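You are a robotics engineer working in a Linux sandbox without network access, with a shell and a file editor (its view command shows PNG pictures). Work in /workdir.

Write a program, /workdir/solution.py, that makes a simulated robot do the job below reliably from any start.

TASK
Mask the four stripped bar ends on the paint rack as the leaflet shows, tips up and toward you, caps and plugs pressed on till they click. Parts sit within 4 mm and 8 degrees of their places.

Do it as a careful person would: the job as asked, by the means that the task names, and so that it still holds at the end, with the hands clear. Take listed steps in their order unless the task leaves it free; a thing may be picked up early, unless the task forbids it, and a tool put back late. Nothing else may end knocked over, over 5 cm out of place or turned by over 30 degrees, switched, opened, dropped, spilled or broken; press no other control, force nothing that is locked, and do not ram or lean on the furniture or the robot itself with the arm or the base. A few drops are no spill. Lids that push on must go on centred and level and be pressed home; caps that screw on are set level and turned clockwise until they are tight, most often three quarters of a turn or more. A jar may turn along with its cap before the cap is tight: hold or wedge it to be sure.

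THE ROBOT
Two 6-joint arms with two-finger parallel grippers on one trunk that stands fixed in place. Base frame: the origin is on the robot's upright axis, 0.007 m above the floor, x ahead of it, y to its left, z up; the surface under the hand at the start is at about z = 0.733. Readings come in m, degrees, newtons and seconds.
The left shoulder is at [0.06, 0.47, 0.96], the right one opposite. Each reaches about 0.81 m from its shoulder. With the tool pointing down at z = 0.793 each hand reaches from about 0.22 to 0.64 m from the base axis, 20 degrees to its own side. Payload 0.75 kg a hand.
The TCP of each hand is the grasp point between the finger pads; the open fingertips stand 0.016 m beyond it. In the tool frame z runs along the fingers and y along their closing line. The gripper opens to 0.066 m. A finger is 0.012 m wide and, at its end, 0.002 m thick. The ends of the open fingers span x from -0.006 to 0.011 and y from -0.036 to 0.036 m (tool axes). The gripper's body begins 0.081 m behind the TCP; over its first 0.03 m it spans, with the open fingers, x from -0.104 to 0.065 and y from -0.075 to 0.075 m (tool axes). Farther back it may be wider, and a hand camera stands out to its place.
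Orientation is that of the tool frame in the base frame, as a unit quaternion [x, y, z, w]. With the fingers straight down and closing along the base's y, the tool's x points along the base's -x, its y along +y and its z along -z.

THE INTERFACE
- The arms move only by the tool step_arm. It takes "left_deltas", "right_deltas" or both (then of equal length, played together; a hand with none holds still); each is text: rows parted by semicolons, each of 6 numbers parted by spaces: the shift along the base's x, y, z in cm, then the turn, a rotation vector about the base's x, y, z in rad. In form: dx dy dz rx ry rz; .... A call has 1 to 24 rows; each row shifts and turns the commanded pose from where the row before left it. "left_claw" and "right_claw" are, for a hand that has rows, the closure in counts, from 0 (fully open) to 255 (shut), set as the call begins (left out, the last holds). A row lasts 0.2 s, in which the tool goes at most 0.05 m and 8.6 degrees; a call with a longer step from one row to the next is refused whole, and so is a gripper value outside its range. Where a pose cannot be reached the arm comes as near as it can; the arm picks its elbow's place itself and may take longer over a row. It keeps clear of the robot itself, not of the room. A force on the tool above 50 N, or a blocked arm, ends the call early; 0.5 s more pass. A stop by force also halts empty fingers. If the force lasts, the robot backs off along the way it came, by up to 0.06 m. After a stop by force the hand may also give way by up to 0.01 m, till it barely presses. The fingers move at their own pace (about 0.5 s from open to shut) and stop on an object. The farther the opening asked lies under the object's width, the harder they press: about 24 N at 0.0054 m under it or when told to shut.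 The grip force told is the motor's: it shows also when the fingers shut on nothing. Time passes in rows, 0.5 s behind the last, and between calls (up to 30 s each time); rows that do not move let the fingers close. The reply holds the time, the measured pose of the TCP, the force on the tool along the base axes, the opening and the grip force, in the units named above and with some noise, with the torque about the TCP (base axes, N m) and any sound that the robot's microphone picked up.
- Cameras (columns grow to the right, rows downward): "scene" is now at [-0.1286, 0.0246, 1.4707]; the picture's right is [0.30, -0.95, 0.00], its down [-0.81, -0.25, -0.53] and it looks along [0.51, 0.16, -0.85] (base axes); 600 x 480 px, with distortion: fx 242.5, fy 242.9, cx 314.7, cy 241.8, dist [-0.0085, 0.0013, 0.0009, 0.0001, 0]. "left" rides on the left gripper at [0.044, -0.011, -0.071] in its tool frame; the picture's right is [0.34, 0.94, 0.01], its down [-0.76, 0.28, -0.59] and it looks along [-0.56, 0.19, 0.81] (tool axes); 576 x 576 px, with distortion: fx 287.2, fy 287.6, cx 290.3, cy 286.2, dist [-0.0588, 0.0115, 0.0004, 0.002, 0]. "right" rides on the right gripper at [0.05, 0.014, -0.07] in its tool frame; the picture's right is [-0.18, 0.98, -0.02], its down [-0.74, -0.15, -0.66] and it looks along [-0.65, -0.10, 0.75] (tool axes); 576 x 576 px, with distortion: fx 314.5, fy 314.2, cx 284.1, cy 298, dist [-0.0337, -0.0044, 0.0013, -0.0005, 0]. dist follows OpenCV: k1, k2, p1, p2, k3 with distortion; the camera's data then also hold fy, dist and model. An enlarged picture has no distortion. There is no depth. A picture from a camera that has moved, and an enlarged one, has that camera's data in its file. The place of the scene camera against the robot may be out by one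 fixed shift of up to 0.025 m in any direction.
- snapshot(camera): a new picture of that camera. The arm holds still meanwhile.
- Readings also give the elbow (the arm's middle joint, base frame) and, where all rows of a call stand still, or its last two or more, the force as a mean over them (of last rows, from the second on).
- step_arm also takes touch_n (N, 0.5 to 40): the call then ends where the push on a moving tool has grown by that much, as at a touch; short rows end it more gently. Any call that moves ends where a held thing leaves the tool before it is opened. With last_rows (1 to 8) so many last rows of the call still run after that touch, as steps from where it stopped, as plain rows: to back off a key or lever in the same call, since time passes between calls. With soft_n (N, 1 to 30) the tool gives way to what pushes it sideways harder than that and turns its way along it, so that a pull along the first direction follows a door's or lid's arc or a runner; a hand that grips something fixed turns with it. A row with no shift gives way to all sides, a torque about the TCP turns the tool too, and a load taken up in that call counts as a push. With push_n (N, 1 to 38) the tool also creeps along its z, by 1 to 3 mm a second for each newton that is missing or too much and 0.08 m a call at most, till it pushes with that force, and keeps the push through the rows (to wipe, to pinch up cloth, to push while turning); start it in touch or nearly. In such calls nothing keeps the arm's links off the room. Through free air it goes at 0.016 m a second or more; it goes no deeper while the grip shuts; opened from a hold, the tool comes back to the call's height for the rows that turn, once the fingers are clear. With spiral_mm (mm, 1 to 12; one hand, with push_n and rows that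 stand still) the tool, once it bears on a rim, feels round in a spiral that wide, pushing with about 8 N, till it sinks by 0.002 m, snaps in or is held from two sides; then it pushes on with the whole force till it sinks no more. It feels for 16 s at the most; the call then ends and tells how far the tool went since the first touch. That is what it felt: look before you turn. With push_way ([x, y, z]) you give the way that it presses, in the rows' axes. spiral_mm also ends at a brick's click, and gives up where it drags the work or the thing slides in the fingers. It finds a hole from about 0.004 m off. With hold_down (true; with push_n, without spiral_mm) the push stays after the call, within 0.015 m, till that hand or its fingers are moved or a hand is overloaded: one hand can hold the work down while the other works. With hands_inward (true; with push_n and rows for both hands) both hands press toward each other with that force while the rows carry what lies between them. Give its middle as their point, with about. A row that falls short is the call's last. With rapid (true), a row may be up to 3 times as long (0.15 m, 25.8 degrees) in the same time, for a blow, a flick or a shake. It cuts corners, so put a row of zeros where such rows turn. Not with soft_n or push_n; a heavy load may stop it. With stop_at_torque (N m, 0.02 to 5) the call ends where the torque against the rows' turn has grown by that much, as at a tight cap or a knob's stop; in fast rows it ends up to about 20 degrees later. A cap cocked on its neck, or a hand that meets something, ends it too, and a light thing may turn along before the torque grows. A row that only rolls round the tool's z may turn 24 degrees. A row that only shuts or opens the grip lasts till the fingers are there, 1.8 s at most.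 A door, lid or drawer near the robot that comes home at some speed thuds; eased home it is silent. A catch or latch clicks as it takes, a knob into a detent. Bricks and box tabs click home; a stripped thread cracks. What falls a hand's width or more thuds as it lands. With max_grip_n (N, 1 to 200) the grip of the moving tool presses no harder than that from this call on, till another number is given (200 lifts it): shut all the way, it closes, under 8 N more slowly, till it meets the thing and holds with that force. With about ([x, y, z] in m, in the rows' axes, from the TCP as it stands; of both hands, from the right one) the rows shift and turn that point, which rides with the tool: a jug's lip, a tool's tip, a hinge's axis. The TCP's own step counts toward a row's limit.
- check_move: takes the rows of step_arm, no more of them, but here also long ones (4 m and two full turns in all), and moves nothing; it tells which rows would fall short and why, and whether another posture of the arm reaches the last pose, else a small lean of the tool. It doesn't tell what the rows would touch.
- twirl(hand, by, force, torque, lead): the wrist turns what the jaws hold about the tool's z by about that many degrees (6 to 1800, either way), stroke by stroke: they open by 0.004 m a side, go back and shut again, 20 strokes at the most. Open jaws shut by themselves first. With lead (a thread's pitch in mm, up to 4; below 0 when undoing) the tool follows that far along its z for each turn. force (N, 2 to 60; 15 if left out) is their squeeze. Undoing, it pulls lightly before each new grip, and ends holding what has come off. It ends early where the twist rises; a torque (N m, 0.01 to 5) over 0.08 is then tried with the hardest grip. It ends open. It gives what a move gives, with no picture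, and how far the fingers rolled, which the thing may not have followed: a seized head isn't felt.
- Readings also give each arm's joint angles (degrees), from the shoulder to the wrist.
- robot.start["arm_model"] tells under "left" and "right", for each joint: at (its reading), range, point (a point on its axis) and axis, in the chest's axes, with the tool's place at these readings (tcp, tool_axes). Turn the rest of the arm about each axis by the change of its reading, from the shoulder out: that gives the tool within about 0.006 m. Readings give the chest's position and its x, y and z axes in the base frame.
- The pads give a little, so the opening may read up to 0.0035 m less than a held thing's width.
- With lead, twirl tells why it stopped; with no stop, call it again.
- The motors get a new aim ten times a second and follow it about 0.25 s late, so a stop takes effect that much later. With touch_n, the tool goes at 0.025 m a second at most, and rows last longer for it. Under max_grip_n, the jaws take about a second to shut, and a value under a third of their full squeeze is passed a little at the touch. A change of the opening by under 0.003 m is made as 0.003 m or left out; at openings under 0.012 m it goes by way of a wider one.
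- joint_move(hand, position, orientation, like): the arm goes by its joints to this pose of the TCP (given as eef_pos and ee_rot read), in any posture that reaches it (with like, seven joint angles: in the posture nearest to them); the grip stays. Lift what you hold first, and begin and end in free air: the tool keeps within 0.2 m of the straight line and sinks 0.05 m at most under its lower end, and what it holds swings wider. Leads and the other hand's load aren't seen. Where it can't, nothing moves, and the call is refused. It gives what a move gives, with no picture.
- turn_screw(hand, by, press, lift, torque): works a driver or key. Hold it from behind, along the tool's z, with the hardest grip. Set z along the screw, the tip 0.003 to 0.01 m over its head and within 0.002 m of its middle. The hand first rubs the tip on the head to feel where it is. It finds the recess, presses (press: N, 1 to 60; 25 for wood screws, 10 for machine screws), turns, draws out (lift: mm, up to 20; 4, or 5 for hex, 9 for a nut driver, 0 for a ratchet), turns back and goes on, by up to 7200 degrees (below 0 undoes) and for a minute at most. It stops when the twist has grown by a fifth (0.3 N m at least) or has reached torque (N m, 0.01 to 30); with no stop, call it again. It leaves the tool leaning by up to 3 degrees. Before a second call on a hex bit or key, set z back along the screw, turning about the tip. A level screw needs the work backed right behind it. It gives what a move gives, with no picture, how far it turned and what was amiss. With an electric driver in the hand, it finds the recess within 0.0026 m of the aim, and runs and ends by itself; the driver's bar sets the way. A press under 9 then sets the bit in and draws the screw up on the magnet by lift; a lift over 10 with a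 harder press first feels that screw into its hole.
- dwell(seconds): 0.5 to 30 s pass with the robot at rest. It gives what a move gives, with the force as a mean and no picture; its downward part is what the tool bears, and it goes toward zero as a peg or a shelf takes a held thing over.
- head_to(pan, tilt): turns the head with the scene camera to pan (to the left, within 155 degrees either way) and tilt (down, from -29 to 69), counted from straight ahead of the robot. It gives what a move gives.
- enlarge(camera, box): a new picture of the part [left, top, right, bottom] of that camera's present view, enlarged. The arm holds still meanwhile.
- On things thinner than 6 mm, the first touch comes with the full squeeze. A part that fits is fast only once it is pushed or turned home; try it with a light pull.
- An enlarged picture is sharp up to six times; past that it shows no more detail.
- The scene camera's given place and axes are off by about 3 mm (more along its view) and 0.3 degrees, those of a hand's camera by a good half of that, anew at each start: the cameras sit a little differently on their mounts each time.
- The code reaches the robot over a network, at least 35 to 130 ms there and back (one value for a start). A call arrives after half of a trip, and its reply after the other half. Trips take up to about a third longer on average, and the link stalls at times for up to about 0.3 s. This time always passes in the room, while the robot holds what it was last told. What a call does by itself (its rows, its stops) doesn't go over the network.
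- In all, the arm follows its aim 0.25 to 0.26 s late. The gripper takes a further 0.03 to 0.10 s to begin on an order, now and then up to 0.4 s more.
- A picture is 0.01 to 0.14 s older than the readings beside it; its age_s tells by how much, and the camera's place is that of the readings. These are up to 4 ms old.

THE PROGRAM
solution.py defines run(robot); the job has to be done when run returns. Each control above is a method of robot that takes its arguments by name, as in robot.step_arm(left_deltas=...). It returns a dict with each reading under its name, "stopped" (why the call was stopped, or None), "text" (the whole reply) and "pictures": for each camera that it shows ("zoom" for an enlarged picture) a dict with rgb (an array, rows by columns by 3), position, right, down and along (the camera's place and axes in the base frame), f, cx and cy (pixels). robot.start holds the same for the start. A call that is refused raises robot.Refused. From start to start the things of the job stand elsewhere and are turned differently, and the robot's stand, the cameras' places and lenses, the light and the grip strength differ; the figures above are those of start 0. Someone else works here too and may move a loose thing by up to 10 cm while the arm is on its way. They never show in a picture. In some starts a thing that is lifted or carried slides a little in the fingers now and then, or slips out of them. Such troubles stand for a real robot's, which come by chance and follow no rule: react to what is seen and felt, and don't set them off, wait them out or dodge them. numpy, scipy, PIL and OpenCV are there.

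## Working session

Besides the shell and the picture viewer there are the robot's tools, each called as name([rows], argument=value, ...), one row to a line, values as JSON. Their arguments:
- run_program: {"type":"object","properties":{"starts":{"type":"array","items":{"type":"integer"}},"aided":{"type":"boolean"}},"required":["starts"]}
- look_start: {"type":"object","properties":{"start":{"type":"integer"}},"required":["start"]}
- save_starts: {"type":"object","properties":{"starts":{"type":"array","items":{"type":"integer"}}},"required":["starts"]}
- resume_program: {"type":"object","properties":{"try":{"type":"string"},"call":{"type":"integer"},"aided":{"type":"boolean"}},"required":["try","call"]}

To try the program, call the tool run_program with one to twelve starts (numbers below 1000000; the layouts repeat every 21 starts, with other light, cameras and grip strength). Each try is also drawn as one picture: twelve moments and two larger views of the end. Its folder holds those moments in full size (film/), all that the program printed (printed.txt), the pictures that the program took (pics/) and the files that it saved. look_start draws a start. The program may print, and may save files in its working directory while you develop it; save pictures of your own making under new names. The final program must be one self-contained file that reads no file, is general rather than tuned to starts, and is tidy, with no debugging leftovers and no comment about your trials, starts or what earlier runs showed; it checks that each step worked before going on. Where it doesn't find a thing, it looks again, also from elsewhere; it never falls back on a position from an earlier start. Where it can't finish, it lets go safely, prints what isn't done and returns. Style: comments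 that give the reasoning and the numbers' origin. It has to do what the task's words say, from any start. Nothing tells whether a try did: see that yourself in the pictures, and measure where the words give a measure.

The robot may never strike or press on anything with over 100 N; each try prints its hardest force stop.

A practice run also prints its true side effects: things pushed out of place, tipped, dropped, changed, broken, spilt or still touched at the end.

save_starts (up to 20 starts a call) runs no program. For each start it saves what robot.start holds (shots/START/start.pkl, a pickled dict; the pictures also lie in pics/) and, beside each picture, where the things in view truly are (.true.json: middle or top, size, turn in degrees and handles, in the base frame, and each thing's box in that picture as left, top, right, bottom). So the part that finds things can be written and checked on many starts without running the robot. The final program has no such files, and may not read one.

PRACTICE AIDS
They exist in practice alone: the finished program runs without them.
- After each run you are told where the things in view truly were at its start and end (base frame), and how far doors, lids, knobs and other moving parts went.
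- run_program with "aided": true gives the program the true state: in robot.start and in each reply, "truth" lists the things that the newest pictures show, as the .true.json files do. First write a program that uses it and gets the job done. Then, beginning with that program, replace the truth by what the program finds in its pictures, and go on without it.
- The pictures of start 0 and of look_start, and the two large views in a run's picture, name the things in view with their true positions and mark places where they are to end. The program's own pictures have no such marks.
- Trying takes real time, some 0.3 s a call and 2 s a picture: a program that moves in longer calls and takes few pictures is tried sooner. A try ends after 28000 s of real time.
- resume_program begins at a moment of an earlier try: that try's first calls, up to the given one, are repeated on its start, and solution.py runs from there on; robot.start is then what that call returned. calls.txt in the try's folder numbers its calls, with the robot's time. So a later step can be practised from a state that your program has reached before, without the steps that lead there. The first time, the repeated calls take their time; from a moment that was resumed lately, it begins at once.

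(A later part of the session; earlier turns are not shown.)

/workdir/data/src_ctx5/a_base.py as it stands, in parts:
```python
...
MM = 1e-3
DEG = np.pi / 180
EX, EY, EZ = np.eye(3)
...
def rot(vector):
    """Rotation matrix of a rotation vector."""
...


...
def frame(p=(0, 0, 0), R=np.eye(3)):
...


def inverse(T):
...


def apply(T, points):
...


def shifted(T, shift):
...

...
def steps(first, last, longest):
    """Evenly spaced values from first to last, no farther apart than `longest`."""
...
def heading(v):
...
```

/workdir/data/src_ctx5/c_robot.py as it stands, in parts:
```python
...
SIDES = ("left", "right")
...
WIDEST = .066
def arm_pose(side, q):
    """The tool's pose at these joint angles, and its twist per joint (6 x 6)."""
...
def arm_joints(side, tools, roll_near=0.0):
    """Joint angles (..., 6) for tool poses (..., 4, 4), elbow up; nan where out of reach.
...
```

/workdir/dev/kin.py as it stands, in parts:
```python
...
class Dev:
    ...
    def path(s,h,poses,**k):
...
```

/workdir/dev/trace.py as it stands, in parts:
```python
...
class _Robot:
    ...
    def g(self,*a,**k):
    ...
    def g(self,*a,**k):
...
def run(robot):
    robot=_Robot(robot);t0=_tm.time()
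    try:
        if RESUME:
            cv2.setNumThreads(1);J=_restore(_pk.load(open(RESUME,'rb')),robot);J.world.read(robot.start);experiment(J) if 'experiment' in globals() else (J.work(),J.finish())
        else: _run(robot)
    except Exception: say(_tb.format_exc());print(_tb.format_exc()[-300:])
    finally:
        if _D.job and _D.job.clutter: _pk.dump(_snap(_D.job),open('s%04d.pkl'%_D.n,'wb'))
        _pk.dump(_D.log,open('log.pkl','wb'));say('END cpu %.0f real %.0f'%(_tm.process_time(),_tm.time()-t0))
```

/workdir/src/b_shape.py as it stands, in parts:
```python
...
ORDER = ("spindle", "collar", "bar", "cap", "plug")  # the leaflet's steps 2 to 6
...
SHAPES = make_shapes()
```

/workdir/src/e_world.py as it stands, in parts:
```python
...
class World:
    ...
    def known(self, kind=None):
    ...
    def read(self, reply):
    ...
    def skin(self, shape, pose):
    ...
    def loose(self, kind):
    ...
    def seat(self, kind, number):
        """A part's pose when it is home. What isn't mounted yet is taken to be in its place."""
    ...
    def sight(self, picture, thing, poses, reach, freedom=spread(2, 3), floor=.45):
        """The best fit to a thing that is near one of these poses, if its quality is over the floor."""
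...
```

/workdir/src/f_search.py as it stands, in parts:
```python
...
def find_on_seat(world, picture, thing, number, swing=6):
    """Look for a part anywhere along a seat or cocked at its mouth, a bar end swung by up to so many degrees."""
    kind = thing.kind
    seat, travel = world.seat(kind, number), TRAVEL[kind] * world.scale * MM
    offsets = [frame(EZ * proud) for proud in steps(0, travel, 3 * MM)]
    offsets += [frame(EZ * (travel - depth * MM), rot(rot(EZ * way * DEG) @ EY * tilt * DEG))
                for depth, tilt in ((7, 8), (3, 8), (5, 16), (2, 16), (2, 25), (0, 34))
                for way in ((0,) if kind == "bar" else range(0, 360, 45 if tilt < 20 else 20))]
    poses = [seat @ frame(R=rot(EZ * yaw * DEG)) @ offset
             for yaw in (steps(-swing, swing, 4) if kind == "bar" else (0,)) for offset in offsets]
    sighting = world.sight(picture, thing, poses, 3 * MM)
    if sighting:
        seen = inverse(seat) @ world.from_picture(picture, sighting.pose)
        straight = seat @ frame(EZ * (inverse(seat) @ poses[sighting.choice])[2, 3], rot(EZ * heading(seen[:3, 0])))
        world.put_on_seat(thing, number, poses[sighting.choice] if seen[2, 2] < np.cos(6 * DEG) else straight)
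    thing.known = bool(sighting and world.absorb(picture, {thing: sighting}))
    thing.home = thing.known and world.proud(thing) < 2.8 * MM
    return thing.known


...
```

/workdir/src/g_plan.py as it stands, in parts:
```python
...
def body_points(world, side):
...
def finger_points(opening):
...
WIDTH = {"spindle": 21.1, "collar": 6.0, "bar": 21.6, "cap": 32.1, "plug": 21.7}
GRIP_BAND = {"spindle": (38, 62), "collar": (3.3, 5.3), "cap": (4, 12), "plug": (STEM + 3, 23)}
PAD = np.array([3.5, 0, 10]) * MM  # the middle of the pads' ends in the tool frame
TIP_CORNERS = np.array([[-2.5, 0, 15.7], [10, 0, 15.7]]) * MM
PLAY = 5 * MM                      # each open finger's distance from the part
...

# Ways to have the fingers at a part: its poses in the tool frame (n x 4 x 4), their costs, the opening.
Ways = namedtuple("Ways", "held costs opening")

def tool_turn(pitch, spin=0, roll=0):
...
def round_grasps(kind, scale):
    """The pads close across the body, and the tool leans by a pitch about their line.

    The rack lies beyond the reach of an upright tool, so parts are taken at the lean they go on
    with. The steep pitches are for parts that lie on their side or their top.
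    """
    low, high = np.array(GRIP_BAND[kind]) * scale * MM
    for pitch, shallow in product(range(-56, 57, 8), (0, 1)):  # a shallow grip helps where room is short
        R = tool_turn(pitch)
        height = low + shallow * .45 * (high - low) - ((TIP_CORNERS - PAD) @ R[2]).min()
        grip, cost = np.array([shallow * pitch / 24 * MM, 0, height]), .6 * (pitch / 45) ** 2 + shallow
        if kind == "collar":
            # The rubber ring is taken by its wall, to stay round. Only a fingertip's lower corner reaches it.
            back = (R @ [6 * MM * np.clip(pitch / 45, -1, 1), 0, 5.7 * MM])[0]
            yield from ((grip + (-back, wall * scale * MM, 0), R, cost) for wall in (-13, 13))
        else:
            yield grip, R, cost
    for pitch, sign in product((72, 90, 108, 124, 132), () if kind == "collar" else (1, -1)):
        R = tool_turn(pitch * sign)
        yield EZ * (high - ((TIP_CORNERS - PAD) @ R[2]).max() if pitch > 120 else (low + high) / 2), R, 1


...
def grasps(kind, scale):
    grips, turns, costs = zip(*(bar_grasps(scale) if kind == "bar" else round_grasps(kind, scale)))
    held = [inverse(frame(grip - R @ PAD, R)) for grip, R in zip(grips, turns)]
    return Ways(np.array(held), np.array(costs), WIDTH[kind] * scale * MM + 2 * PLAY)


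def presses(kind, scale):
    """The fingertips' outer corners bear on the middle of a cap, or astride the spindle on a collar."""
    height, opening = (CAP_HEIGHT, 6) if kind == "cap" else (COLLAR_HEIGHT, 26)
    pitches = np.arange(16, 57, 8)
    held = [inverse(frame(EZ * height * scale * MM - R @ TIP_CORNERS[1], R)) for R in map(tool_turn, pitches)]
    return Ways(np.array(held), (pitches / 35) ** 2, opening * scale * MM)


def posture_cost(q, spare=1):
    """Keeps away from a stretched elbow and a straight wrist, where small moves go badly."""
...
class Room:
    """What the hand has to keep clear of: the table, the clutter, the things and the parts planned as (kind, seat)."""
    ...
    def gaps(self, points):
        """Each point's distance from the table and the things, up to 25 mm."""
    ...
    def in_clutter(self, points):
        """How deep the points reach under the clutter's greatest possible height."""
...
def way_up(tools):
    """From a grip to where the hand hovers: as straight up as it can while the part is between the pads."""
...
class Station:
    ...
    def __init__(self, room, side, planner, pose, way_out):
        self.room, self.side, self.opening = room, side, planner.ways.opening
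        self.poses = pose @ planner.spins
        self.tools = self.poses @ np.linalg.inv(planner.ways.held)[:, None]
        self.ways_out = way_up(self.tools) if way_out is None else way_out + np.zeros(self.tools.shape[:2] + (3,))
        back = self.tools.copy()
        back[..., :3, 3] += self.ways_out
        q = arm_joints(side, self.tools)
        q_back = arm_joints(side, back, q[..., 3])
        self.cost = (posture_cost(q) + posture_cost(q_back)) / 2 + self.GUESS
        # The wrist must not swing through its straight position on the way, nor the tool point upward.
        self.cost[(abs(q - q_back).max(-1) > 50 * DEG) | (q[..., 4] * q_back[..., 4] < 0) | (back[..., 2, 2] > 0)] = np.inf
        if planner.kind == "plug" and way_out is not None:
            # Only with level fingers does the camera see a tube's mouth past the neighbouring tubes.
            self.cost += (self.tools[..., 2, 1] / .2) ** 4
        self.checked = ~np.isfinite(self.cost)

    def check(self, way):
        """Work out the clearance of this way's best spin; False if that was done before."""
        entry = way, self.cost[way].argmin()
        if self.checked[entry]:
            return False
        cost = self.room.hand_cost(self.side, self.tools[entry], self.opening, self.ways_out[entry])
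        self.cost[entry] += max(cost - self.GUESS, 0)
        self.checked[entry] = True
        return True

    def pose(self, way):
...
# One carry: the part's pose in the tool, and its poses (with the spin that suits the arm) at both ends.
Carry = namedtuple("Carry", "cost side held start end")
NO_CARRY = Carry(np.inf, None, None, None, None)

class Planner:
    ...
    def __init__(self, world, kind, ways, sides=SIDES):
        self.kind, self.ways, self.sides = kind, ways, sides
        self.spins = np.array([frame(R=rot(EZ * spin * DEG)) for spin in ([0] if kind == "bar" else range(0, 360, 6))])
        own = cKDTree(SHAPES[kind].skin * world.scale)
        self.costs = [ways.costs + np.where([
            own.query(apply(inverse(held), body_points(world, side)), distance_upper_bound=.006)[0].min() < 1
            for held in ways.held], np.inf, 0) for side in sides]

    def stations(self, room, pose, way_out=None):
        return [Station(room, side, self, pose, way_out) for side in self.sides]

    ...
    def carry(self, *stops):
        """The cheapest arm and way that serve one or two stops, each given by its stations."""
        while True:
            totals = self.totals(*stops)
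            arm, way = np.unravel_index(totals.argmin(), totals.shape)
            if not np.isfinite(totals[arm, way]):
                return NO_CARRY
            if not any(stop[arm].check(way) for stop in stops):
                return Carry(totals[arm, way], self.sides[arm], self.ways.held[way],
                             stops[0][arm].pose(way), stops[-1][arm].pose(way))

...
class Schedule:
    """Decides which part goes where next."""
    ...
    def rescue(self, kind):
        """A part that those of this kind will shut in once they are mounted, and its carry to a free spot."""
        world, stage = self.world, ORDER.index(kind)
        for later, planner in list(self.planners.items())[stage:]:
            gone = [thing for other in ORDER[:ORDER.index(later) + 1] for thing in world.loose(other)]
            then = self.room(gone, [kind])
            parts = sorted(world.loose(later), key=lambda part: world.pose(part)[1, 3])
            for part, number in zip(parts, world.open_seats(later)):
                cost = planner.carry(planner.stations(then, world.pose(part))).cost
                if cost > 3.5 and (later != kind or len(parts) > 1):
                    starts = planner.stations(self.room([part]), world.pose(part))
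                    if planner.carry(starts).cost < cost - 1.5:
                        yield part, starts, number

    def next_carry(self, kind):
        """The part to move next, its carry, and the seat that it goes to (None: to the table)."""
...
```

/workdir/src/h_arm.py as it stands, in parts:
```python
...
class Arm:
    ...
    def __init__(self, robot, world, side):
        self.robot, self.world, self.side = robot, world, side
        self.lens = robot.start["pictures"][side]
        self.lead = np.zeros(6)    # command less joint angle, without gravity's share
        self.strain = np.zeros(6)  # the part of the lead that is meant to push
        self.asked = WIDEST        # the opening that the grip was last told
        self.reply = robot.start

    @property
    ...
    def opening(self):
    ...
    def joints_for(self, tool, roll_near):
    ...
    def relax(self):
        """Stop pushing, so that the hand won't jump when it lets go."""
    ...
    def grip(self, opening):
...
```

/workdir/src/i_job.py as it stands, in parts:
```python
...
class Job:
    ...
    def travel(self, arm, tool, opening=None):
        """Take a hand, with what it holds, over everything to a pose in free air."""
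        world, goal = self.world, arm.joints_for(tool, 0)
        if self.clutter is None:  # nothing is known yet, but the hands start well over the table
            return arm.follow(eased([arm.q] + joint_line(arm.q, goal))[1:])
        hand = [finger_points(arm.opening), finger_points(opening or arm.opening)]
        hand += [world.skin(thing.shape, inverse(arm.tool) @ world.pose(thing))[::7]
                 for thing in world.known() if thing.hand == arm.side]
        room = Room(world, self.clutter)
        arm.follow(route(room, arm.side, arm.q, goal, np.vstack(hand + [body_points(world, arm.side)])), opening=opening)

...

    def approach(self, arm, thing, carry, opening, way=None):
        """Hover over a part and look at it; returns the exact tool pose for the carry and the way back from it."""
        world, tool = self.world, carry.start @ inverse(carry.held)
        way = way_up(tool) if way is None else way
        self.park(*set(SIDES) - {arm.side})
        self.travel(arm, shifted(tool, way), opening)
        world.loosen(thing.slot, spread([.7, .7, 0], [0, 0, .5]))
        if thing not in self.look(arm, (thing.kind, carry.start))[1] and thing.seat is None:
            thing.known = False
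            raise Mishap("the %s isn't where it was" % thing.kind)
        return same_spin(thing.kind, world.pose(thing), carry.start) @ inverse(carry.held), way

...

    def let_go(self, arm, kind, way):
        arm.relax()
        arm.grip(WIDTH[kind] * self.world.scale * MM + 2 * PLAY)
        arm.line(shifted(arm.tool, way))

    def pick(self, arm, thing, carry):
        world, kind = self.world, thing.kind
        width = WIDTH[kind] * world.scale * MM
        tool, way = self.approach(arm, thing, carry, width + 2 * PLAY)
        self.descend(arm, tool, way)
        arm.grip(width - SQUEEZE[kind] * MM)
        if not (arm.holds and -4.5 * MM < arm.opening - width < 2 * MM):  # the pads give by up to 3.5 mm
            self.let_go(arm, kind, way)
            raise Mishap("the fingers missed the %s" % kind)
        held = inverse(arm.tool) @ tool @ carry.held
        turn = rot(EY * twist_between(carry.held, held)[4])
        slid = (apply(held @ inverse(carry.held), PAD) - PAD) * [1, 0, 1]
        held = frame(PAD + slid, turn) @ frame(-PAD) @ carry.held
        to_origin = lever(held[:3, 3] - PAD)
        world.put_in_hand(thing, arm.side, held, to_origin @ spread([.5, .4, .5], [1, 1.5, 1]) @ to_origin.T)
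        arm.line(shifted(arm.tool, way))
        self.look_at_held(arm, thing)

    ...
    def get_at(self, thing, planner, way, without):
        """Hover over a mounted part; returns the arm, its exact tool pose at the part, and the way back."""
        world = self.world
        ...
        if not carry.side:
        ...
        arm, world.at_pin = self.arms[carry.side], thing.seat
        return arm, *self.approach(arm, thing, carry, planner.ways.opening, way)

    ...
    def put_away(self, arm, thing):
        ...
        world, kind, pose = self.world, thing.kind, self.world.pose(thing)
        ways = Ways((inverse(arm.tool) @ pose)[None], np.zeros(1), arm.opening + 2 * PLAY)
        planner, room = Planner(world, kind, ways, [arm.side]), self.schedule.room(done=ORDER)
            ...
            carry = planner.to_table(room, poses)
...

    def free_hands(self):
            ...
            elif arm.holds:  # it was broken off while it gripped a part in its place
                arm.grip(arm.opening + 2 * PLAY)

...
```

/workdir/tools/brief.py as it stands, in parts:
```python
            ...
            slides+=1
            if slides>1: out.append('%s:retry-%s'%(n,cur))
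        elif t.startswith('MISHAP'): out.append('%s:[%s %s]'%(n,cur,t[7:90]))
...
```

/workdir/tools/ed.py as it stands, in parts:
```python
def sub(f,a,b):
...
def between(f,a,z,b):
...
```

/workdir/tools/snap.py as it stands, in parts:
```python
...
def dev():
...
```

```bash
cd /workdir && export OMP_NUM_THREADS=1 && cat tools/snap.py && cat > tmp/t1.py <<'E'
import sys;sys.path.insert(0,'/workdir/tools')
from snap import *;G=dev()['G'];globals().update({k:v for k,v in G.items() if not k.startswith('__')})
J=snap('mock7/s0388.pkl');W=J.world
G['say']=lambda *a:print(*a)
t,c,n=J.schedule.next_carry('cap')
tool=c.start@inverse(c.held);print(tool.round(3))
arm=J.arms[c.side];goal=arm.joints_for(shifted(tool,way_up(tool)),0)
hand=np.vstack([finger_points(arm.opening),finger_points(.042),body_points(W,c.side)])
room=Room(W,J.clutter)
rows=G['_route'](room,c.side,arm.q,goal,hand)
for q in rows:
    T=arm_pose(c.side,q)[0];P=apply(T,hand);g=room.gaps(P);print((q/DEG).round(),T[:3,3].round(3),'%.1f'%(g.min()/MM),(hand[g.argmin()]/MM).round())
for b in W.known('bar'): print(W.pose(b)[:3,3].round(3),W.seat('plug',b.seat)[:3,3].round(3))
E
python tmp/t1.py
```

```text
import sys,pickle,glob;sys.path.insert(0,'/workdir/tools')
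def dev():
    g={'RESUME':None}
    for f in sorted(glob.glob('/workdir/src/*.py'))+['/workdir/dev/trace.py']: exec(compile(open(f).read(),f,'exec'),g)
    g['say']=print
    g['snap']=lambda f:g['_restore'](pickle.load(open('/workdir/runs/'+f,'rb')),None)
    g['nm']=g['_nm'];g['G']=g
    return {k:v for k,v in g.items() if not k.startswith('__')}
PLAN (cap0,carry(right 1.7 pitch 40 from [0.477 0.015 0.734] to [ 0.595 -0.048  0.815]),1) cpu 0.5
[[-0.767 -0.001  0.642  0.473]
 [ 0.     1.     0.002  0.015]
 [-0.642  0.002 -0.767  0.757]
 [ 0.     0.     0.     1.   ]]
[  7. -18. 112.  -2.  85.   8.] [ 0.322 -0.444  1.043] 25.0 [-26.  10. -55.]
[ 10. -15. 110.  -4.  84.  12.] [ 0.343 -0.435  1.04 ] 25.0 [-26.  10. -55.]
[ 13. -11. 107.  -6.  82.  16.] [ 0.365 -0.424  1.037] 25.0 [-26.  10. -55.]
[ 15.  -7. 104.  -8.  81.  19.] [ 0.385 -0.411  1.032] 25.0 [-26.  10. -55.]
[ 18.  -3. 101. -10.  79.  23.] [ 0.406 -0.396  1.026] 25.0 [-26.  10. -55.]
[ 20.   1.  98. -12.  77.  27.] [ 0.425 -0.379  1.019] 25.0 [-26.  10. -55.]
[ 23.   4.  95. -14.  76.  31.] [ 0.443 -0.36   1.012] 25.0 [-26.  10. -55.]
[ 26.   8.  92. -17.  74.  34.] [ 0.459 -0.34   1.003] 25.0 [-26.  10. -55.]
[ 28.  12.  90. -19.  73.  38.] [ 0.474 -0.317  0.993] 25.0 [-26.  10. -55.]
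[ 31.  16.  87. -21.  71.  42.] [ 0.487 -0.293  0.982] 25.0 [-26.  10. -55.]
[ 33.  19.  84. -23.  69.  45.] [ 0.498 -0.268  0.97 ] 25.0 [-26.  10. -55.]
[ 36.  23.  81. -25.  68.  49.] [ 0.507 -0.241  0.957] 25.0 [-26.  10. -55.]
[ 39.  27.  78. -27.  66.  53.] [ 0.514 -0.213  0.943] 25.0 [-26.  10. -55.]
[ 41.  31.  75. -29.  65.  56.] [ 0.518 -0.185  0.928] 25.0 [-26.  10. -55.]
[ 44.  35.  72. -31.  63.  60.] [ 0.519 -0.156  0.912] 25.0 [-26.  10. -55.]
[ 46.  38.  69. -33.  61.  64.] [ 0.518 -0.127  0.896] 25.0 [-26.  10. -55.]
[ 49.  42.  67. -35.  60.  67.] [ 0.515 -0.097  0.878] 25.0 [-26.  10. -55.]
[ 52.  46.  64. -37.  58.  71.] [ 0.508 -0.068  0.86 ] 18.1 [13. 26.  6.]
[ 54.  50.  61. -39.  56.  75.] [ 0.499 -0.04   0.841] 0.5 [12. -4.  2.]
[ 57.  54.  58. -41.  55.  78.] [ 0.488 -0.012  0.822] 0.2 [ -7. -25.   3.]
[ 58.  56.  56. -43.  54.  81.] [0.479 0.004 0.81 ] 0.8 [-11.  24. -10.]
[ 59.  57.  55. -43.  53.  82.] [0.475 0.012 0.804] 0.8 [-11.  15.  -8.]
[ 60.  57.  55. -43.  53.  82.] [0.473 0.015 0.802] 2.1 [-11.   8.  -9.]
[ 0.595 -0.049  0.79 ] [ 0.489 -0.046  0.82 ]
[ 0.593 -0.11   0.789] [ 0.488 -0.11   0.824]
[0.597 0.013 0.79 ] [0.491 0.021 0.82 ]
[0.599 0.075 0.789] [0.495 0.081 0.824]
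```

```bash
cd /workdir && export OMP_NUM_THREADS=1 && cat tools/ed.py tools/plantest.py && cat > tmp/e1.py <<'E'
exec(open('tools/ed.py').read())
sub('g','''# Ways to have the fingers at a part: its poses in the tool frame (n x 4 x 4), their costs, the opening.
Ways = namedtuple("Ways", "held costs opening")''','''# Ways to have the fingers at a part: its poses in the tool frame (n x 4 x 4), their costs and openings.
Ways = namedtuple("Ways", "held costs openings")''')
sub('g','''    return Ways(np.array(held), np.array(costs), WIDTH[kind] * scale * MM + 2 * PLAY)''',
'''    # Each grasp comes twice: where room is short the fingers open just over half as far.
    openings = WIDTH[kind] * scale * MM + 2 * PLAY * np.repeat([1, .55], len(held))
    return Ways(np.array(held + held), np.r_[costs, np.add(costs, 2.5)], openings)''')
sub('g','''(pitches / 35) ** 2, opening * scale * MM)''','''(pitches / 35) ** 2, np.full(len(held), opening * scale * MM))''')
sub('g','''self.room, self.side, self.opening = room, side, planner.ways.opening''','''self.room, self.side, self.openings = room, side, planner.ways.openings''')
sub('g','''self.tools[entry], self.opening, self.ways_out[entry])''','''self.tools[entry], self.openings[way], self.ways_out[entry])''')
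sub('g','''Carry = namedtuple("Carry", "cost side held start end")
NO_CARRY = Carry(np.inf, None, None, None, None)''','''Carry = namedtuple("Carry", "cost side held opening start end", defaults=5 * [None])
NO_CARRY = Carry(np.inf)''')
sub('g','''self.sides[arm], self.ways.held[way],
''','''self.sides[arm], self.ways.held[way], self.ways.openings[way],
''')
between('g','''        own = cKDTree(SHAPES[kind].skin * world.scale)''','''    def stations(self, room''','''        own, self.costs = cKDTree(SHAPES[kind].skin * world.scale), []
        for side in sides:  # the gripper's body and camera have to stay 6 mm from the part itself
            gaps = [own.query(apply(inverse(held), body_points(world, side)), distance_upper_bound=6 * MM)[0].min()
                    for held in ways.held]
            self.costs.append(np.where(np.isfinite(gaps), np.inf, ways.costs))

''')
sub('g','''        world, stage = self.world, ORDER.index(kind)
''','''        world, stage = self.world, ORDER.index(kind)
        coming = self.room(world.known(), [kind])
''')
sub('g','''                cost = planner.carry(planner.stations(then, world.pose(part))).cost
''','''                cost = planner.carry(planner.stations(then, world.pose(part))).cost
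                if kind == "bar" != later:  # the bar ends will overhang the table
                    column = world.skin(part.shape, world.pose(part))[::9, None] + np.outer(steps(.02, .1, .01), EZ)
                    cost += 5 * (coming.gaps(column.reshape(-1, 3)).min() < 12 * MM)
''')
sub('i','''        hand = [finger_points(arm.opening), finger_points(opening or arm.opening)]
''','''        hand = [finger_points(opening or arm.opening), body_points(world, arm.side)]
''')
sub('i','''np.vstack(hand + [body_points(world, arm.side)])), opening''','''np.vstack(hand)), opening''')
sub('i','''def approach(self, arm, thing, carry, opening, way=None):''','''def approach(self, arm, thing, carry, way=None):''')
sub('i','''        self.travel(arm, shifted(tool, way), opening)
''','''        arm.parted = carry.opening
        self.travel(arm, shifted(tool, way), arm.parted)
''')
sub('i','''    def let_go(self, arm, kind, way):
        arm.relax()
        arm.grip(WIDTH[kind] * self.world.scale * MM + 2 * PLAY)''','''    def let_go(self, arm, way):
        arm.relax()
        arm.grip(arm.parted)''')
s=open('src/i_job.py').read().replace('self.let_go(arm, kind, ','self.let_go(arm, ');open('src/i_job.py','w').write(s)
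sub('i','self.approach(arm, thing, carry, width + 2 * PLAY)','self.approach(arm, thing, carry)')
sub('i','self.approach(arm, thing, carry, planner.ways.opening, way)','self.approach(arm, thing, carry, way)')
sub('i','np.zeros(1), arm.opening + 2 * PLAY)','np.zeros(1), [arm.parted])')
sub('i','arm.grip(arm.opening + 2 * PLAY)','arm.grip(arm.parted)')
sub('h','''        self.reply = robot.start
''','''        self.parted = WIDEST       # the opening that the fingers came with, and let go with
        self.reply = robot.start
''')
sub('f','''    sighting = world.sight(picture, thing, poses, 3 * MM)
''','''    sighting = world.sight(picture, thing, poses, 3 * MM, floor=.38 if thing.known else .45)
''')
s=open('tools/brief.py').read().replace("if slides>1: out","if slides>1+cur.startswith('bar'): out");open('tools/brief.py','w').write(s)
E
python tmp/e1.py && sed -n '/^class Planner/,/def stations/p' src/g_plan.py
```

```text
def sub(f,a,b):
    import glob
    f=glob.glob('/workdir/src/'+f+'_*.py')[0] if len(f)==1 else f
    s=open(f).read();assert s.count(a)==1,(f,a,s.count(a));open(f,'w').write(s.replace(a,b))
def between(f,a,z,b):
    import glob
    f=glob.glob('/workdir/src/'+f+'_*.py')[0] if len(f)==1 else f
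    s=open(f).read();assert s.count(a)==1,(f,a,s.count(a));i=s.index(a);j=s.index(z,i+1) if z else len(s);open(f,'w').write(s[:i]+b+s[j:])
import sys,time;sys.path.insert(0,'tools')
from snap import *;globals().update(dev())
def test(s):
    J=snap('../data/w%d.pkl'%s);W=J.world;t0=time.time();S=Schedule(W,J.clutter);out=[];n=0
    try:
        for kind in ORDER:
            while W.open_seats(kind) and n<50:
                t,c,num=S.next_carry(kind);n+=1
                out.append('%s%s%s%s'%(t.kind[:2],c.side[0].upper(),'T' if num is None else num,':%.0f'%c.cost if c.cost>(9 if num is None else 5) else ''))
                if num is None: W.put_on_table(t,c.end,1)
                else: W.put_on(t,*W.seat_on(kind,num),spread(.3,.3));t.seat=num
    except Mishap as e: out.append('FAIL '+str(e));G['F']=(J,S)
    print(s,n,'%.0fs'%(time.time()-t0),' '.join(o for o in out if len(sys.argv)<4 or 'T' in o or ':' in o or 'FAIL' in o),flush=True);return J,S
if __name__=='__main__':
    for s in map(int,sys.argv[1:]): test(s)
class Planner:
    """Finds carries for the parts of one kind."""

    def __init__(self, world, kind, ways, sides=SIDES):
        self.kind, self.ways, self.sides = kind, ways, sides
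        self.spins = np.array([frame(R=rot(EZ * spin * DEG)) for spin in ([0] if kind == "bar" else range(0, 360, 6))])
        own, self.costs = cKDTree(SHAPES[kind].skin * world.scale), []
        for side in sides:  # the gripper's body and camera have to stay 6 mm from the part itself
            gaps = [own.query(apply(inverse(held), body_points(world, side)), distance_upper_bound=6 * MM)[0].min()
                    for held in ways.held]
            self.costs.append(np.where(np.isfinite(gaps), np.inf, ways.costs))

    def stations(self, room, pose, way_out=None):
```

```bash
cd /workdir && export OMP_NUM_THREADS=1 && (python tools/plantest.py 0 1 2 3 4 5 6 7 8 9 > tmp/p1.txt 2>&1 & python tools/plantest.py 10 11 12 13 14 15 16 17 18 19 > tmp/p2.txt 2>&1; wait); grep -hv '^PLAN' tmp/p1.txt tmp/p2.txt | cut -c1-200
```

```text
0 20 33s plR1:5
1 21 6s baRT plL2:5
2 21 9s caRT
3 23 19s caRT baLT caLT
4 23 25s caRT caRT baL3:6 baLT
5 23 14s caLT baR0:5 caR0:6 plRT plRT
6 23 20s caRT caRT baLT
7 23 18s caRT caRT plLT
8 25 22s coRT caRT caLT baLT plLT
MISHAP there is no way to carry a cap to its place
9 15 38s FAIL there is no way to carry a cap to its place
10 23 14s caRT baLT plLT
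11 22 10s plLT plLT
12 22 17s caRT baLT
13 20 8s 
14 22 10s caLT plRT
15 20 10s 
16 22 18s caLT caLT plL2:5
17 21 13s caRT baR1:7
18 21 17s caLT
19 23 13s caLT caLT baRT
```

```bash
cd /workdir && export OMP_NUM_THREADS=1 && cat > tmp/t2.py <<'E'
import sys;sys.path.insert(0,'/workdir/tools')
from snap import *;G=dev()['G'];globals().update({k:v for k,v in G.items() if not k.startswith('__')})
J=snap('../data/w9.pkl');W=J.world;S=Schedule(W,J.clutter)
R=W.pose(W.rack);print('scale',W.scale,R[:3,3],heading(R[:3,0])/DEG)
for t in W.loose('cap'):
    print(nm(t),W.pose(t)[:3,3].round(3),((inverse(R)@W.pose(t))[:3,3]/MM).round(1))
t=max(W.loose('cap'),key=lambda t:W.pose(t)[0,3])
P=S.planners['cap'];room=S.room([t]);st=P.stations(room,W.pose(t))
out=[]
for s,costs in zip(st,P.costs):
    for w,sp in zip(*np.nonzero(np.isfinite(s.cost))):
        tool=s.tools[w,sp];hand=np.vstack([finger_points(s.openings[w]),body_points(W,s.side)]);tips=np.tile(hand[:,2]>-25*MM,3)
        pts=np.vstack([apply(tool,hand)+s.ways_out[w,sp]*p for p in(0,.35,1)]);g=room.gaps(pts)
        out.append((min(g[tips].min()-1.2*MM,g[~tips].min()-4*MM)/MM,s.side,w,sp*6,g[tips].min()/MM,g[~tips].min()/MM,room.in_clutter(pts)/MM,s.cost[w,sp],costs[w],(np.tile(hand,(3,1))[~tips][g[~tips].argmin()]/MM).round(),(np.tile(hand,(3,1))[tips][g[tips].argmin()]/MM).round(),(arm_joints(s.side,tool)/DEG).round()))
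for o in sorted(out,key=lambda o:-o[0])[:10]: print(*[round(x,1) if isinstance(x,float) else x for x in o])
print(P.carry(st))
E
python tmp/t2.py; sed -n 1,60p src/b_shape.py | grep -n '^[A-Z]'; grep -n '^[A-Z]' src/b_shape.py src/c_robot.py
```

```text
scale 1.0026094985842167 [0.57642677 0.0097426  0.74000876] -9.441628078728954
cap3 [ 0.337 -0.226  0.74 ] [-197.6 -271.6   -0.1]
cap0 [ 0.335 -0.163  0.74 ] [-209.8 -209.9   -0.1]
cap1 [ 0.422 -0.036  0.74 ] [-145.   -70.2   -0. ]
cap2 [0.633 0.045 0.74 ] [50.1 44.1  0. ]
-0.5 left 66 300 0.7 4.7 0.0 1.2 3.2 [ -5. -40. -26.] [ 13. -20.  -4.] [-30.  68.  45. -46.  31.  62.]
-0.8 left 67 300 0.4 4.4 0.0 1.3 4.2 [  1. -40. -27.] [ 12. -20.   2.] [-31.  68.  44. -45.  31.  61.]
-1.1 left 26 300 0.5 2.9 0.0 1.2 0.7 [  1. -42. -27.] [ 13. -23.  -4.] [-30.  68.  45. -46.  31.  62.]
-1.3 left 27 300 0.4 2.7 0.0 1.3 1.7 [  1. -42. -27.] [ 12. -22.   2.] [-31.  68.  44. -45.  31.  61.]
-1.4 left 67 306 0.6 2.6 0.0 1.0 4.2 [  1. -40. -27.] [ 12. -20.   2.] [-32.  66.  49. -41.  25.  54.]
-1.9 left 24 312 0.5 2.1 0.0 1.6 0.5 [  9. -45. -33.] [ 19. -39. -22.] [-34.  69.  40. -17.  33.  25.]
-2.0 left 27 306 0.7 2.0 0.0 1.0 1.7 [  1. -42. -27.] [ 12. -22.   2.] [-32.  66.  49. -41.  25.  54.]
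-2.1 left 25 312 0.5 1.9 0.0 1.8 1.5 [ 17. -45. -32.] [ 17. -39. -20.] [-34.  69.  39. -16.  34.  24.]
-2.5 left 64 330 1.1 1.5 0.0 1.4 3.0 [ 25. -35. -33.] [  9. -27.   1.] [-38.  68.  42.  10.  31. -15.]
-2.5 left 65 312 1.6 1.5 0.0 1.8 4.0 [ 17. -42. -32.] [ 19. -37. -22.] [-34.  69.  39. -16.  34.  24.]
Carry(cost=inf, side=None, held=None, opening=None, start=None, end=None)
src/b_shape.py:102:RACK_HALF, RACK_HEIGHT, PIN_PITCH, PIN_HEIGHT = (31.1, 122.2), 15.5, 60.8, 26.3
src/b_shape.py:103:SHOULDER, SPINDLE_HEIGHT, COLLAR_HEIGHT, RING_HEIGHT = 28.8, 70.3, 8.55, 22.8
src/b_shape.py:104:CAP_HEIGHT, CAP_DEPTH, PLUG_HEIGHT, STEM, HOLDER_HEIGHT, PLUG_PITCH = 15.7, 8.3, 26.4, 10.7, 14.0, 45.1
src/b_shape.py:105:TUBE_RADIUS, TUBE_HEIGHT, BEND_START, BEND_RADIUS, BEND, TIP_LENGTH = 10.8, 11.6, 68.5, 39.0, 40 * DEG, 25.0
src/b_shape.py:106:HOLE_FLOOR = 4.8  # a plug in its holder stands this high over the table
src/b_shape.py:107:TIP_AXIS = np.array([np.cos(BEND), 0, np.sin(BEND)])
src/b_shape.py:108:ORDER = ("spindle", "collar", "bar", "cap", "plug")  # the leaflet's steps 2 to 6
src/b_shape.py:109:CLICKING = ("cap", "plug")
src/b_shape.py:111:TRAVEL = {"spindle": PIN_HEIGHT - 1.5, "collar": SPINDLE_HEIGHT - SHOULDER, "cap": CAP_DEPTH, "plug": STEM,
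src/b_shape.py:157:SHAPES = make_shapes()
src/c_robot.py:5:SIDES = ("left", "right")
src/c_robot.py:6:SHOULDERS = {"left": np.array([.06, .47, .96]), "right": np.array([.06, -.47, .96])}
src/c_robot.py:7:MIRROR = {"left": np.array([-1, 1, 1, -1, 1, -1]), "right": np.ones(6)}
src/c_robot.py:8:UPPER_ARM, FOREARM, HAND = np.array([.0595, 0, .3]), .3, .2
src/c_robot.py:9:JOINT_LOW = np.array([-175, -104, 2, -175, -105, -175]) * DEG
src/c_robot.py:10:JOINT_HIGH = np.array([175, 70, 178, 175, 126, 175]) * DEG
src/c_robot.py:11:WIDEST = .066
src/c_robot.py:64:FINGER_CORNERS = MM * np.array([(x, y, z) for z, xs, ys in (
src/c_robot.py:67:FINGER = ConvexHull(FINGER_CORNERS)
src/c_robot.py:68:HAND_BOXES = MM * np.array([
```

View /workdir/data/top9.jpg

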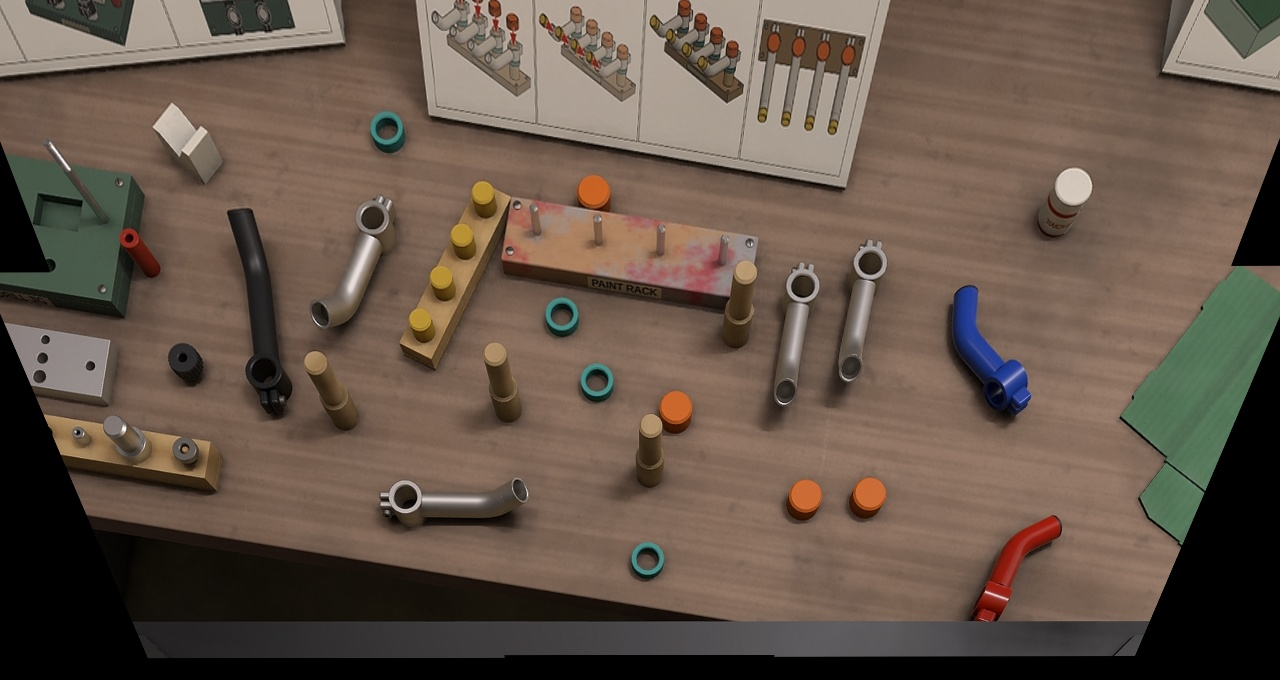

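```bash
cd /workdir && export OMP_NUM_THREADS=1 && sed -n 60,81p src/c_robot.py && cat > tmp/t2.py <<'E'
import sys;sys.path.insert(0,'/workdir/tools')
from snap import *;G=dev()['G'];globals().update({k:v for k,v in G.items() if not k.startswith('__')})
J=snap('../data/w9.pkl');W=J.world;S=Schedule(W,J.clutter)
R0=W.pose(W.rack)
t=max(W.loose('cap'),key=lambda t:W.pose(t)[0,3])
room=S.room([t]);low,high=np.array(GRIP_BAND['cap'])*MM
for y in (44,0,15,30,60,75):
  pose=R0@frame(np.array([50,y,0])*MM)
  for shallow,play in((0,5),(1,5),(1,2.75),(1.6,2.75)):
    out=[]
    for pitch in range(32,61,4):
        R=tool_turn(pitch);h=low+shallow*.45*(high-low)-((TIP_CORNERS-PAD)@R[2]).min();grip=np.array([shallow*pitch/24*MM,0,h]);held=inverse(frame(grip-R@PAD,R))
        for side in SIDES:
            hand=np.vstack([finger_points((32.1+2*play)*MM),body_points(W,side)]);tips=hand[:,2]>-25*MM
            for sp in range(-90,91,3):
                tool=pose@frame(R=rot(EZ*sp*DEG))@inverse(held);q=arm_joints(side,tool)
                if not np.isfinite(posture_cost(q)): continue
                pts=apply(tool,hand);g=room.gaps(pts)
                out.append((min(g[tips].min()-1.2*MM,g[~tips].min()-4*MM)/MM,side,pitch,sp,g[tips].min()/MM,g[~tips].min()/MM,room.in_clutter(pts)/MM,float(posture_cost(q))))
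    print(y,shallow,play,' | '.join(' '.join(str(round(x,1) if isinstance(x,float) else x) for x in o) for o in sorted(out,key=lambda o:-o[0])[:3]))
E
python tmp/t2.py
```

```text
# One finger as a convex body, in mm in the tool frame, with y counted from its pad. This and the
# boxes of the hand (x, y and z ranges) were read off pictures of one hand taken by the other.
FINGER_CORNERS = MM * np.array([(x, y, z) for z, xs, ys in (
    (15.7, (-2.5, 10), (0, 2)), (-35, (-20, 20), (5, 25)), (-55, (-26, 31), (7, 28)), (-75, (-19, 22), (7, 28)))
    for x in xs for y in ys])
FINGER = ConvexHull(FINGER_CORNERS)
HAND_BOXES = MM * np.array([
    [(-36, 31), (-77, 77), (-110, -75)],    # finger rail
    [(-60, 35), (-35, 35), (-200, -110)],   # motor and wrist
    [(-113, -60), (-25, 25), (-138, -93)],  # unused camera on the back of the hand
])


def behind_fingers(opening, eye, points):
    """Which points the two fingers hide from the eye (tool frame)."""
    pad = EY * opening / 2
    return (behind_hull(FINGER.equations, eye - pad, points - pad)
            | behind_hull(FINGER.equations, eye * [1, -1, 1] - pad, points * [1, -1, 1] - pad))


44 0 5 -1.0 left 48 -51 0.4 3.0 0.0 0.8 | -1.7 left 40 -36 0.5 2.3 0.0 1.1 | -2.1 left 40 -24 0.3 1.9 0.0 0.9
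44 1 5 -0.5 left 44 -48 0.8 3.5 0.0 1.2 | -0.5 left 52 -54 0.7 4.0 0.0 0.8 | -0.9 left 44 -45 0.6 3.1 0.0 0.9
44 1 2.75 -0.1 left 44 -48 1.1 4.3 0.0 1.2 | -0.3 left 52 -51 1.0 3.7 0.0 0.6 | -0.6 left 48 -51 0.6 4.4 0.0 0.9
44 1.6 2.75 0.6 left 48 -48 2.0 4.6 0.0 0.7 | 0.4 left 48 -51 1.6 5.4 0.0 1.0 | 0.2 left 48 -45 1.7 4.2 0.0 0.6
0 0 5 -2.2 left 52 -27 0.6 1.8 0.0 1.8 | -2.6 left 56 -39 0.3 1.4 0.0 2.0 | -2.7 left 56 -42 0.5 1.3 0.0 1.6
0 1 5 -0.3 left 52 -30 0.9 4.1 0.0 1.8 | -0.4 left 52 -33 0.8 4.1 0.0 1.8 | -0.5 left 52 -36 0.7 4.0 0.0 1.7
0 1 2.75 -0.3 left 52 -33 0.9 4.1 0.0 1.8 | -0.3 left 52 -30 0.9 4.1 0.0 1.8 | -0.3 left 52 -27 0.9 4.2 0.0 1.8
0 1.6 2.75 0.3 left 52 -36 1.5 6.1 0.0 1.7 | 0.3 left 52 -30 1.5 6.1 0.0 1.8 | 0.2 left 52 -33 1.4 6.1 0.0 1.8
15 0 5 -0.2 left 48 -21 1.0 4.7 0.0 1.1 | -0.6 left 52 -27 0.6 3.4 0.0 2.0 | -0.7 left 48 -36 0.5 4.9 0.0 1.1
15 1 5 0.1 left 52 -15 1.3 6.9 0.0 1.1 | -0.0 left 52 -24 1.2 5.0 0.0 1.7 | -0.1 left 48 -24 1.1 7.6 0.0 1.2
15 1 2.75 -0.0 left 48 -24 1.2 8.2 0.0 1.2 | -0.1 left 52 -15 1.1 8.5 0.0 1.1 | -0.2 left 52 -27 1.0 4.2 0.0 1.9
15 1.6 2.75 1.4 left 48 -21 2.6 8.6 0.0 1.1 | 1.4 left 48 -24 2.6 9.7 0.0 1.2 | 1.4 left 48 -18 2.6 9.2 0.0 1.1
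30 0 5 -1.0 left 52 -6 0.2 4.2 0.0 0.7 | -1.5 left 44 -39 0.6 2.5 0.0 0.9 | -1.6 left 48 -39 0.7 2.4 0.0 0.9
30 1 5 0.2 left 44 -21 1.8 4.2 0.0 0.9 | -0.4 left 44 -18 1.7 3.6 0.0 1.0 | -0.5 left 52 -6 0.7 3.7 0.0 0.8
30 1 2.75 -0.3 left 48 -9 0.9 4.0 0.0 0.9 | -0.5 left 44 -18 1.7 3.5 0.0 1.0 | -0.6 left 52 -6 0.6 5.9 0.0 0.8
30 1.6 2.75 1.6 left 44 -18 3.8 5.6 0.0 1.0 | 1.4 left 52 -6 2.6 6.1 0.0 0.8 | 0.2 left 44 -15 3.7 4.2 0.0 1.2
60 0 5 -0.1 left 36 -36 1.1 7.8 0.0 1.4 | -0.2 left 40 -45 1.0 10.8 0.0 1.1 | -0.3 left 48 -36 0.9 4.5 0.0 1.0
60 1 5 0.9 left 36 -36 2.1 9.3 0.0 1.6 | 0.8 left 36 -33 2.0 7.0 0.0 1.5 | 0.6 left 36 -30 2.2 4.6 0.0 1.4
60 1 2.75 0.9 left 36 -30 2.1 6.3 0.0 1.4 | 0.9 left 36 -36 2.1 10.7 0.0 1.6 | 0.7 left 36 -33 1.9 9.1 0.0 1.5
60 1.6 2.75 1.4 left 48 -30 2.6 5.6 0.0 1.2 | 0.8 left 48 -48 2.0 5.3 0.0 0.5 | 0.7 left 48 -42 1.9 11.4 0.0 0.5
75 0 5 0.0 left 40 -18 1.2 6.4 0.0 0.3 | 0.0 left 36 -18 1.2 8.3 0.0 0.8 | -0.0 left 44 -15 1.2 4.9 0.0 0.5
75 1 5 2.5 left 36 -15 3.8 6.5 0.0 1.0 | 2.1 left 36 -18 3.3 9.1 0.0 0.9 | 1.6 left 40 -18 2.8 8.6 0.0 0.4
75 1 2.75 2.7 left 36 -18 3.9 11.1 0.0 0.9 | 2.6 left 36 -15 3.8 8.7 0.0 1.0 | 2.6 left 36 -12 3.8 6.9 0.0 1.1
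75 1.6 2.75 4.5 left 36 -15 5.7 9.4 0.0 1.0 | 4.0 left 36 -12 6.0 8.0 0.0 1.2 | 3.7 left 40 -15 4.9 8.6 0.0 0.4
```

```bash
cd /workdir && export OMP_NUM_THREADS=1 && cat > tmp/e1.py <<'E'
exec(open('tools/ed.py').read())
sub('g','''    for pitch, shallow in product(range(-56, 57, 8), (0, 1)):  # a shallow grip helps where room is short
''','''    # A shallow grip helps where room is short. The shallowest reaches over the rack to what is right behind it.
    for pitch, shallow in [*product(range(-56, 57, 8), (0, 1)), *product(range(28, 57, 4), (1.6,))]:
''')
sub('g','.6 * (pitch / 45) ** 2 + shallow\n','.6 * (pitch / 45) ** 2 + shallow ** 2\n')
sub('dev/trace.py','''    robot=_Robot(robot);t0=_tm.time()
''','''    _pk.dump(dict(robot.start),open('start.pkl','wb'));robot=_Robot(robot);t0=_tm.time()
''')
E
python tmp/e1.py && (python tools/plantest.py 9 | grep -v '^PLAN' & python tools/mock.py 9; wait); python tools/brief.py mock9
```

```text
9 21 10s caLT:12 spR1 spR0 spL3 spL2 coR0 coL3 coL2 coR1 baR1 baL3 baR0 baL2 caR0 caL3 caL2 caR1 plL1 plL0 plL3 plL2
Setback: a bar end's mouth doesn't show where it was
Setback: a bar end's mouth doesn't show where it was
Setback: a bar end's mouth doesn't show where it was
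Setback: a bar end's mouth doesn't show where it was
Setback: a bar end's mouth doesn't show where it was
Setback: a bar end's mouth doesn't show where it was
Setback: a bar end's mouth doesn't show where it was
All four bar ends are masked.
mock 9 calls 743 91s mounted 20 snapped 8 skew [0.6, 0.7, -0.1, 0.5] hits [('cap1', 360), ('cap2', 390), ('cap0', 419), ('cap3', 450), ('holder3', 464), ('holder3', 571), ('holder3', 659), ('holder3', 683), ('plug1', 731), ('collar0', 731), ('spindle2', 731)]
mock9 468:[plug3 a bar end's mouth doesn't show where it was] 489:[plug3 a bar end's mouth doesn't show where it was] 511:[plug3 a bar end's mouth doesn't show where it was] 533:[plug3 a bar end's mouth doesn't show where it was] 575:[plug2 a bar end's mouth doesn't show where it was] 597:[plug2 a bar end's mouth doesn't show where it was] 618:[plug2 a bar end's mouth doesn't show where it was] 710:reseat-bar3 727:reseat-bar2 743/1038.4s END cpu 91 real 91
```

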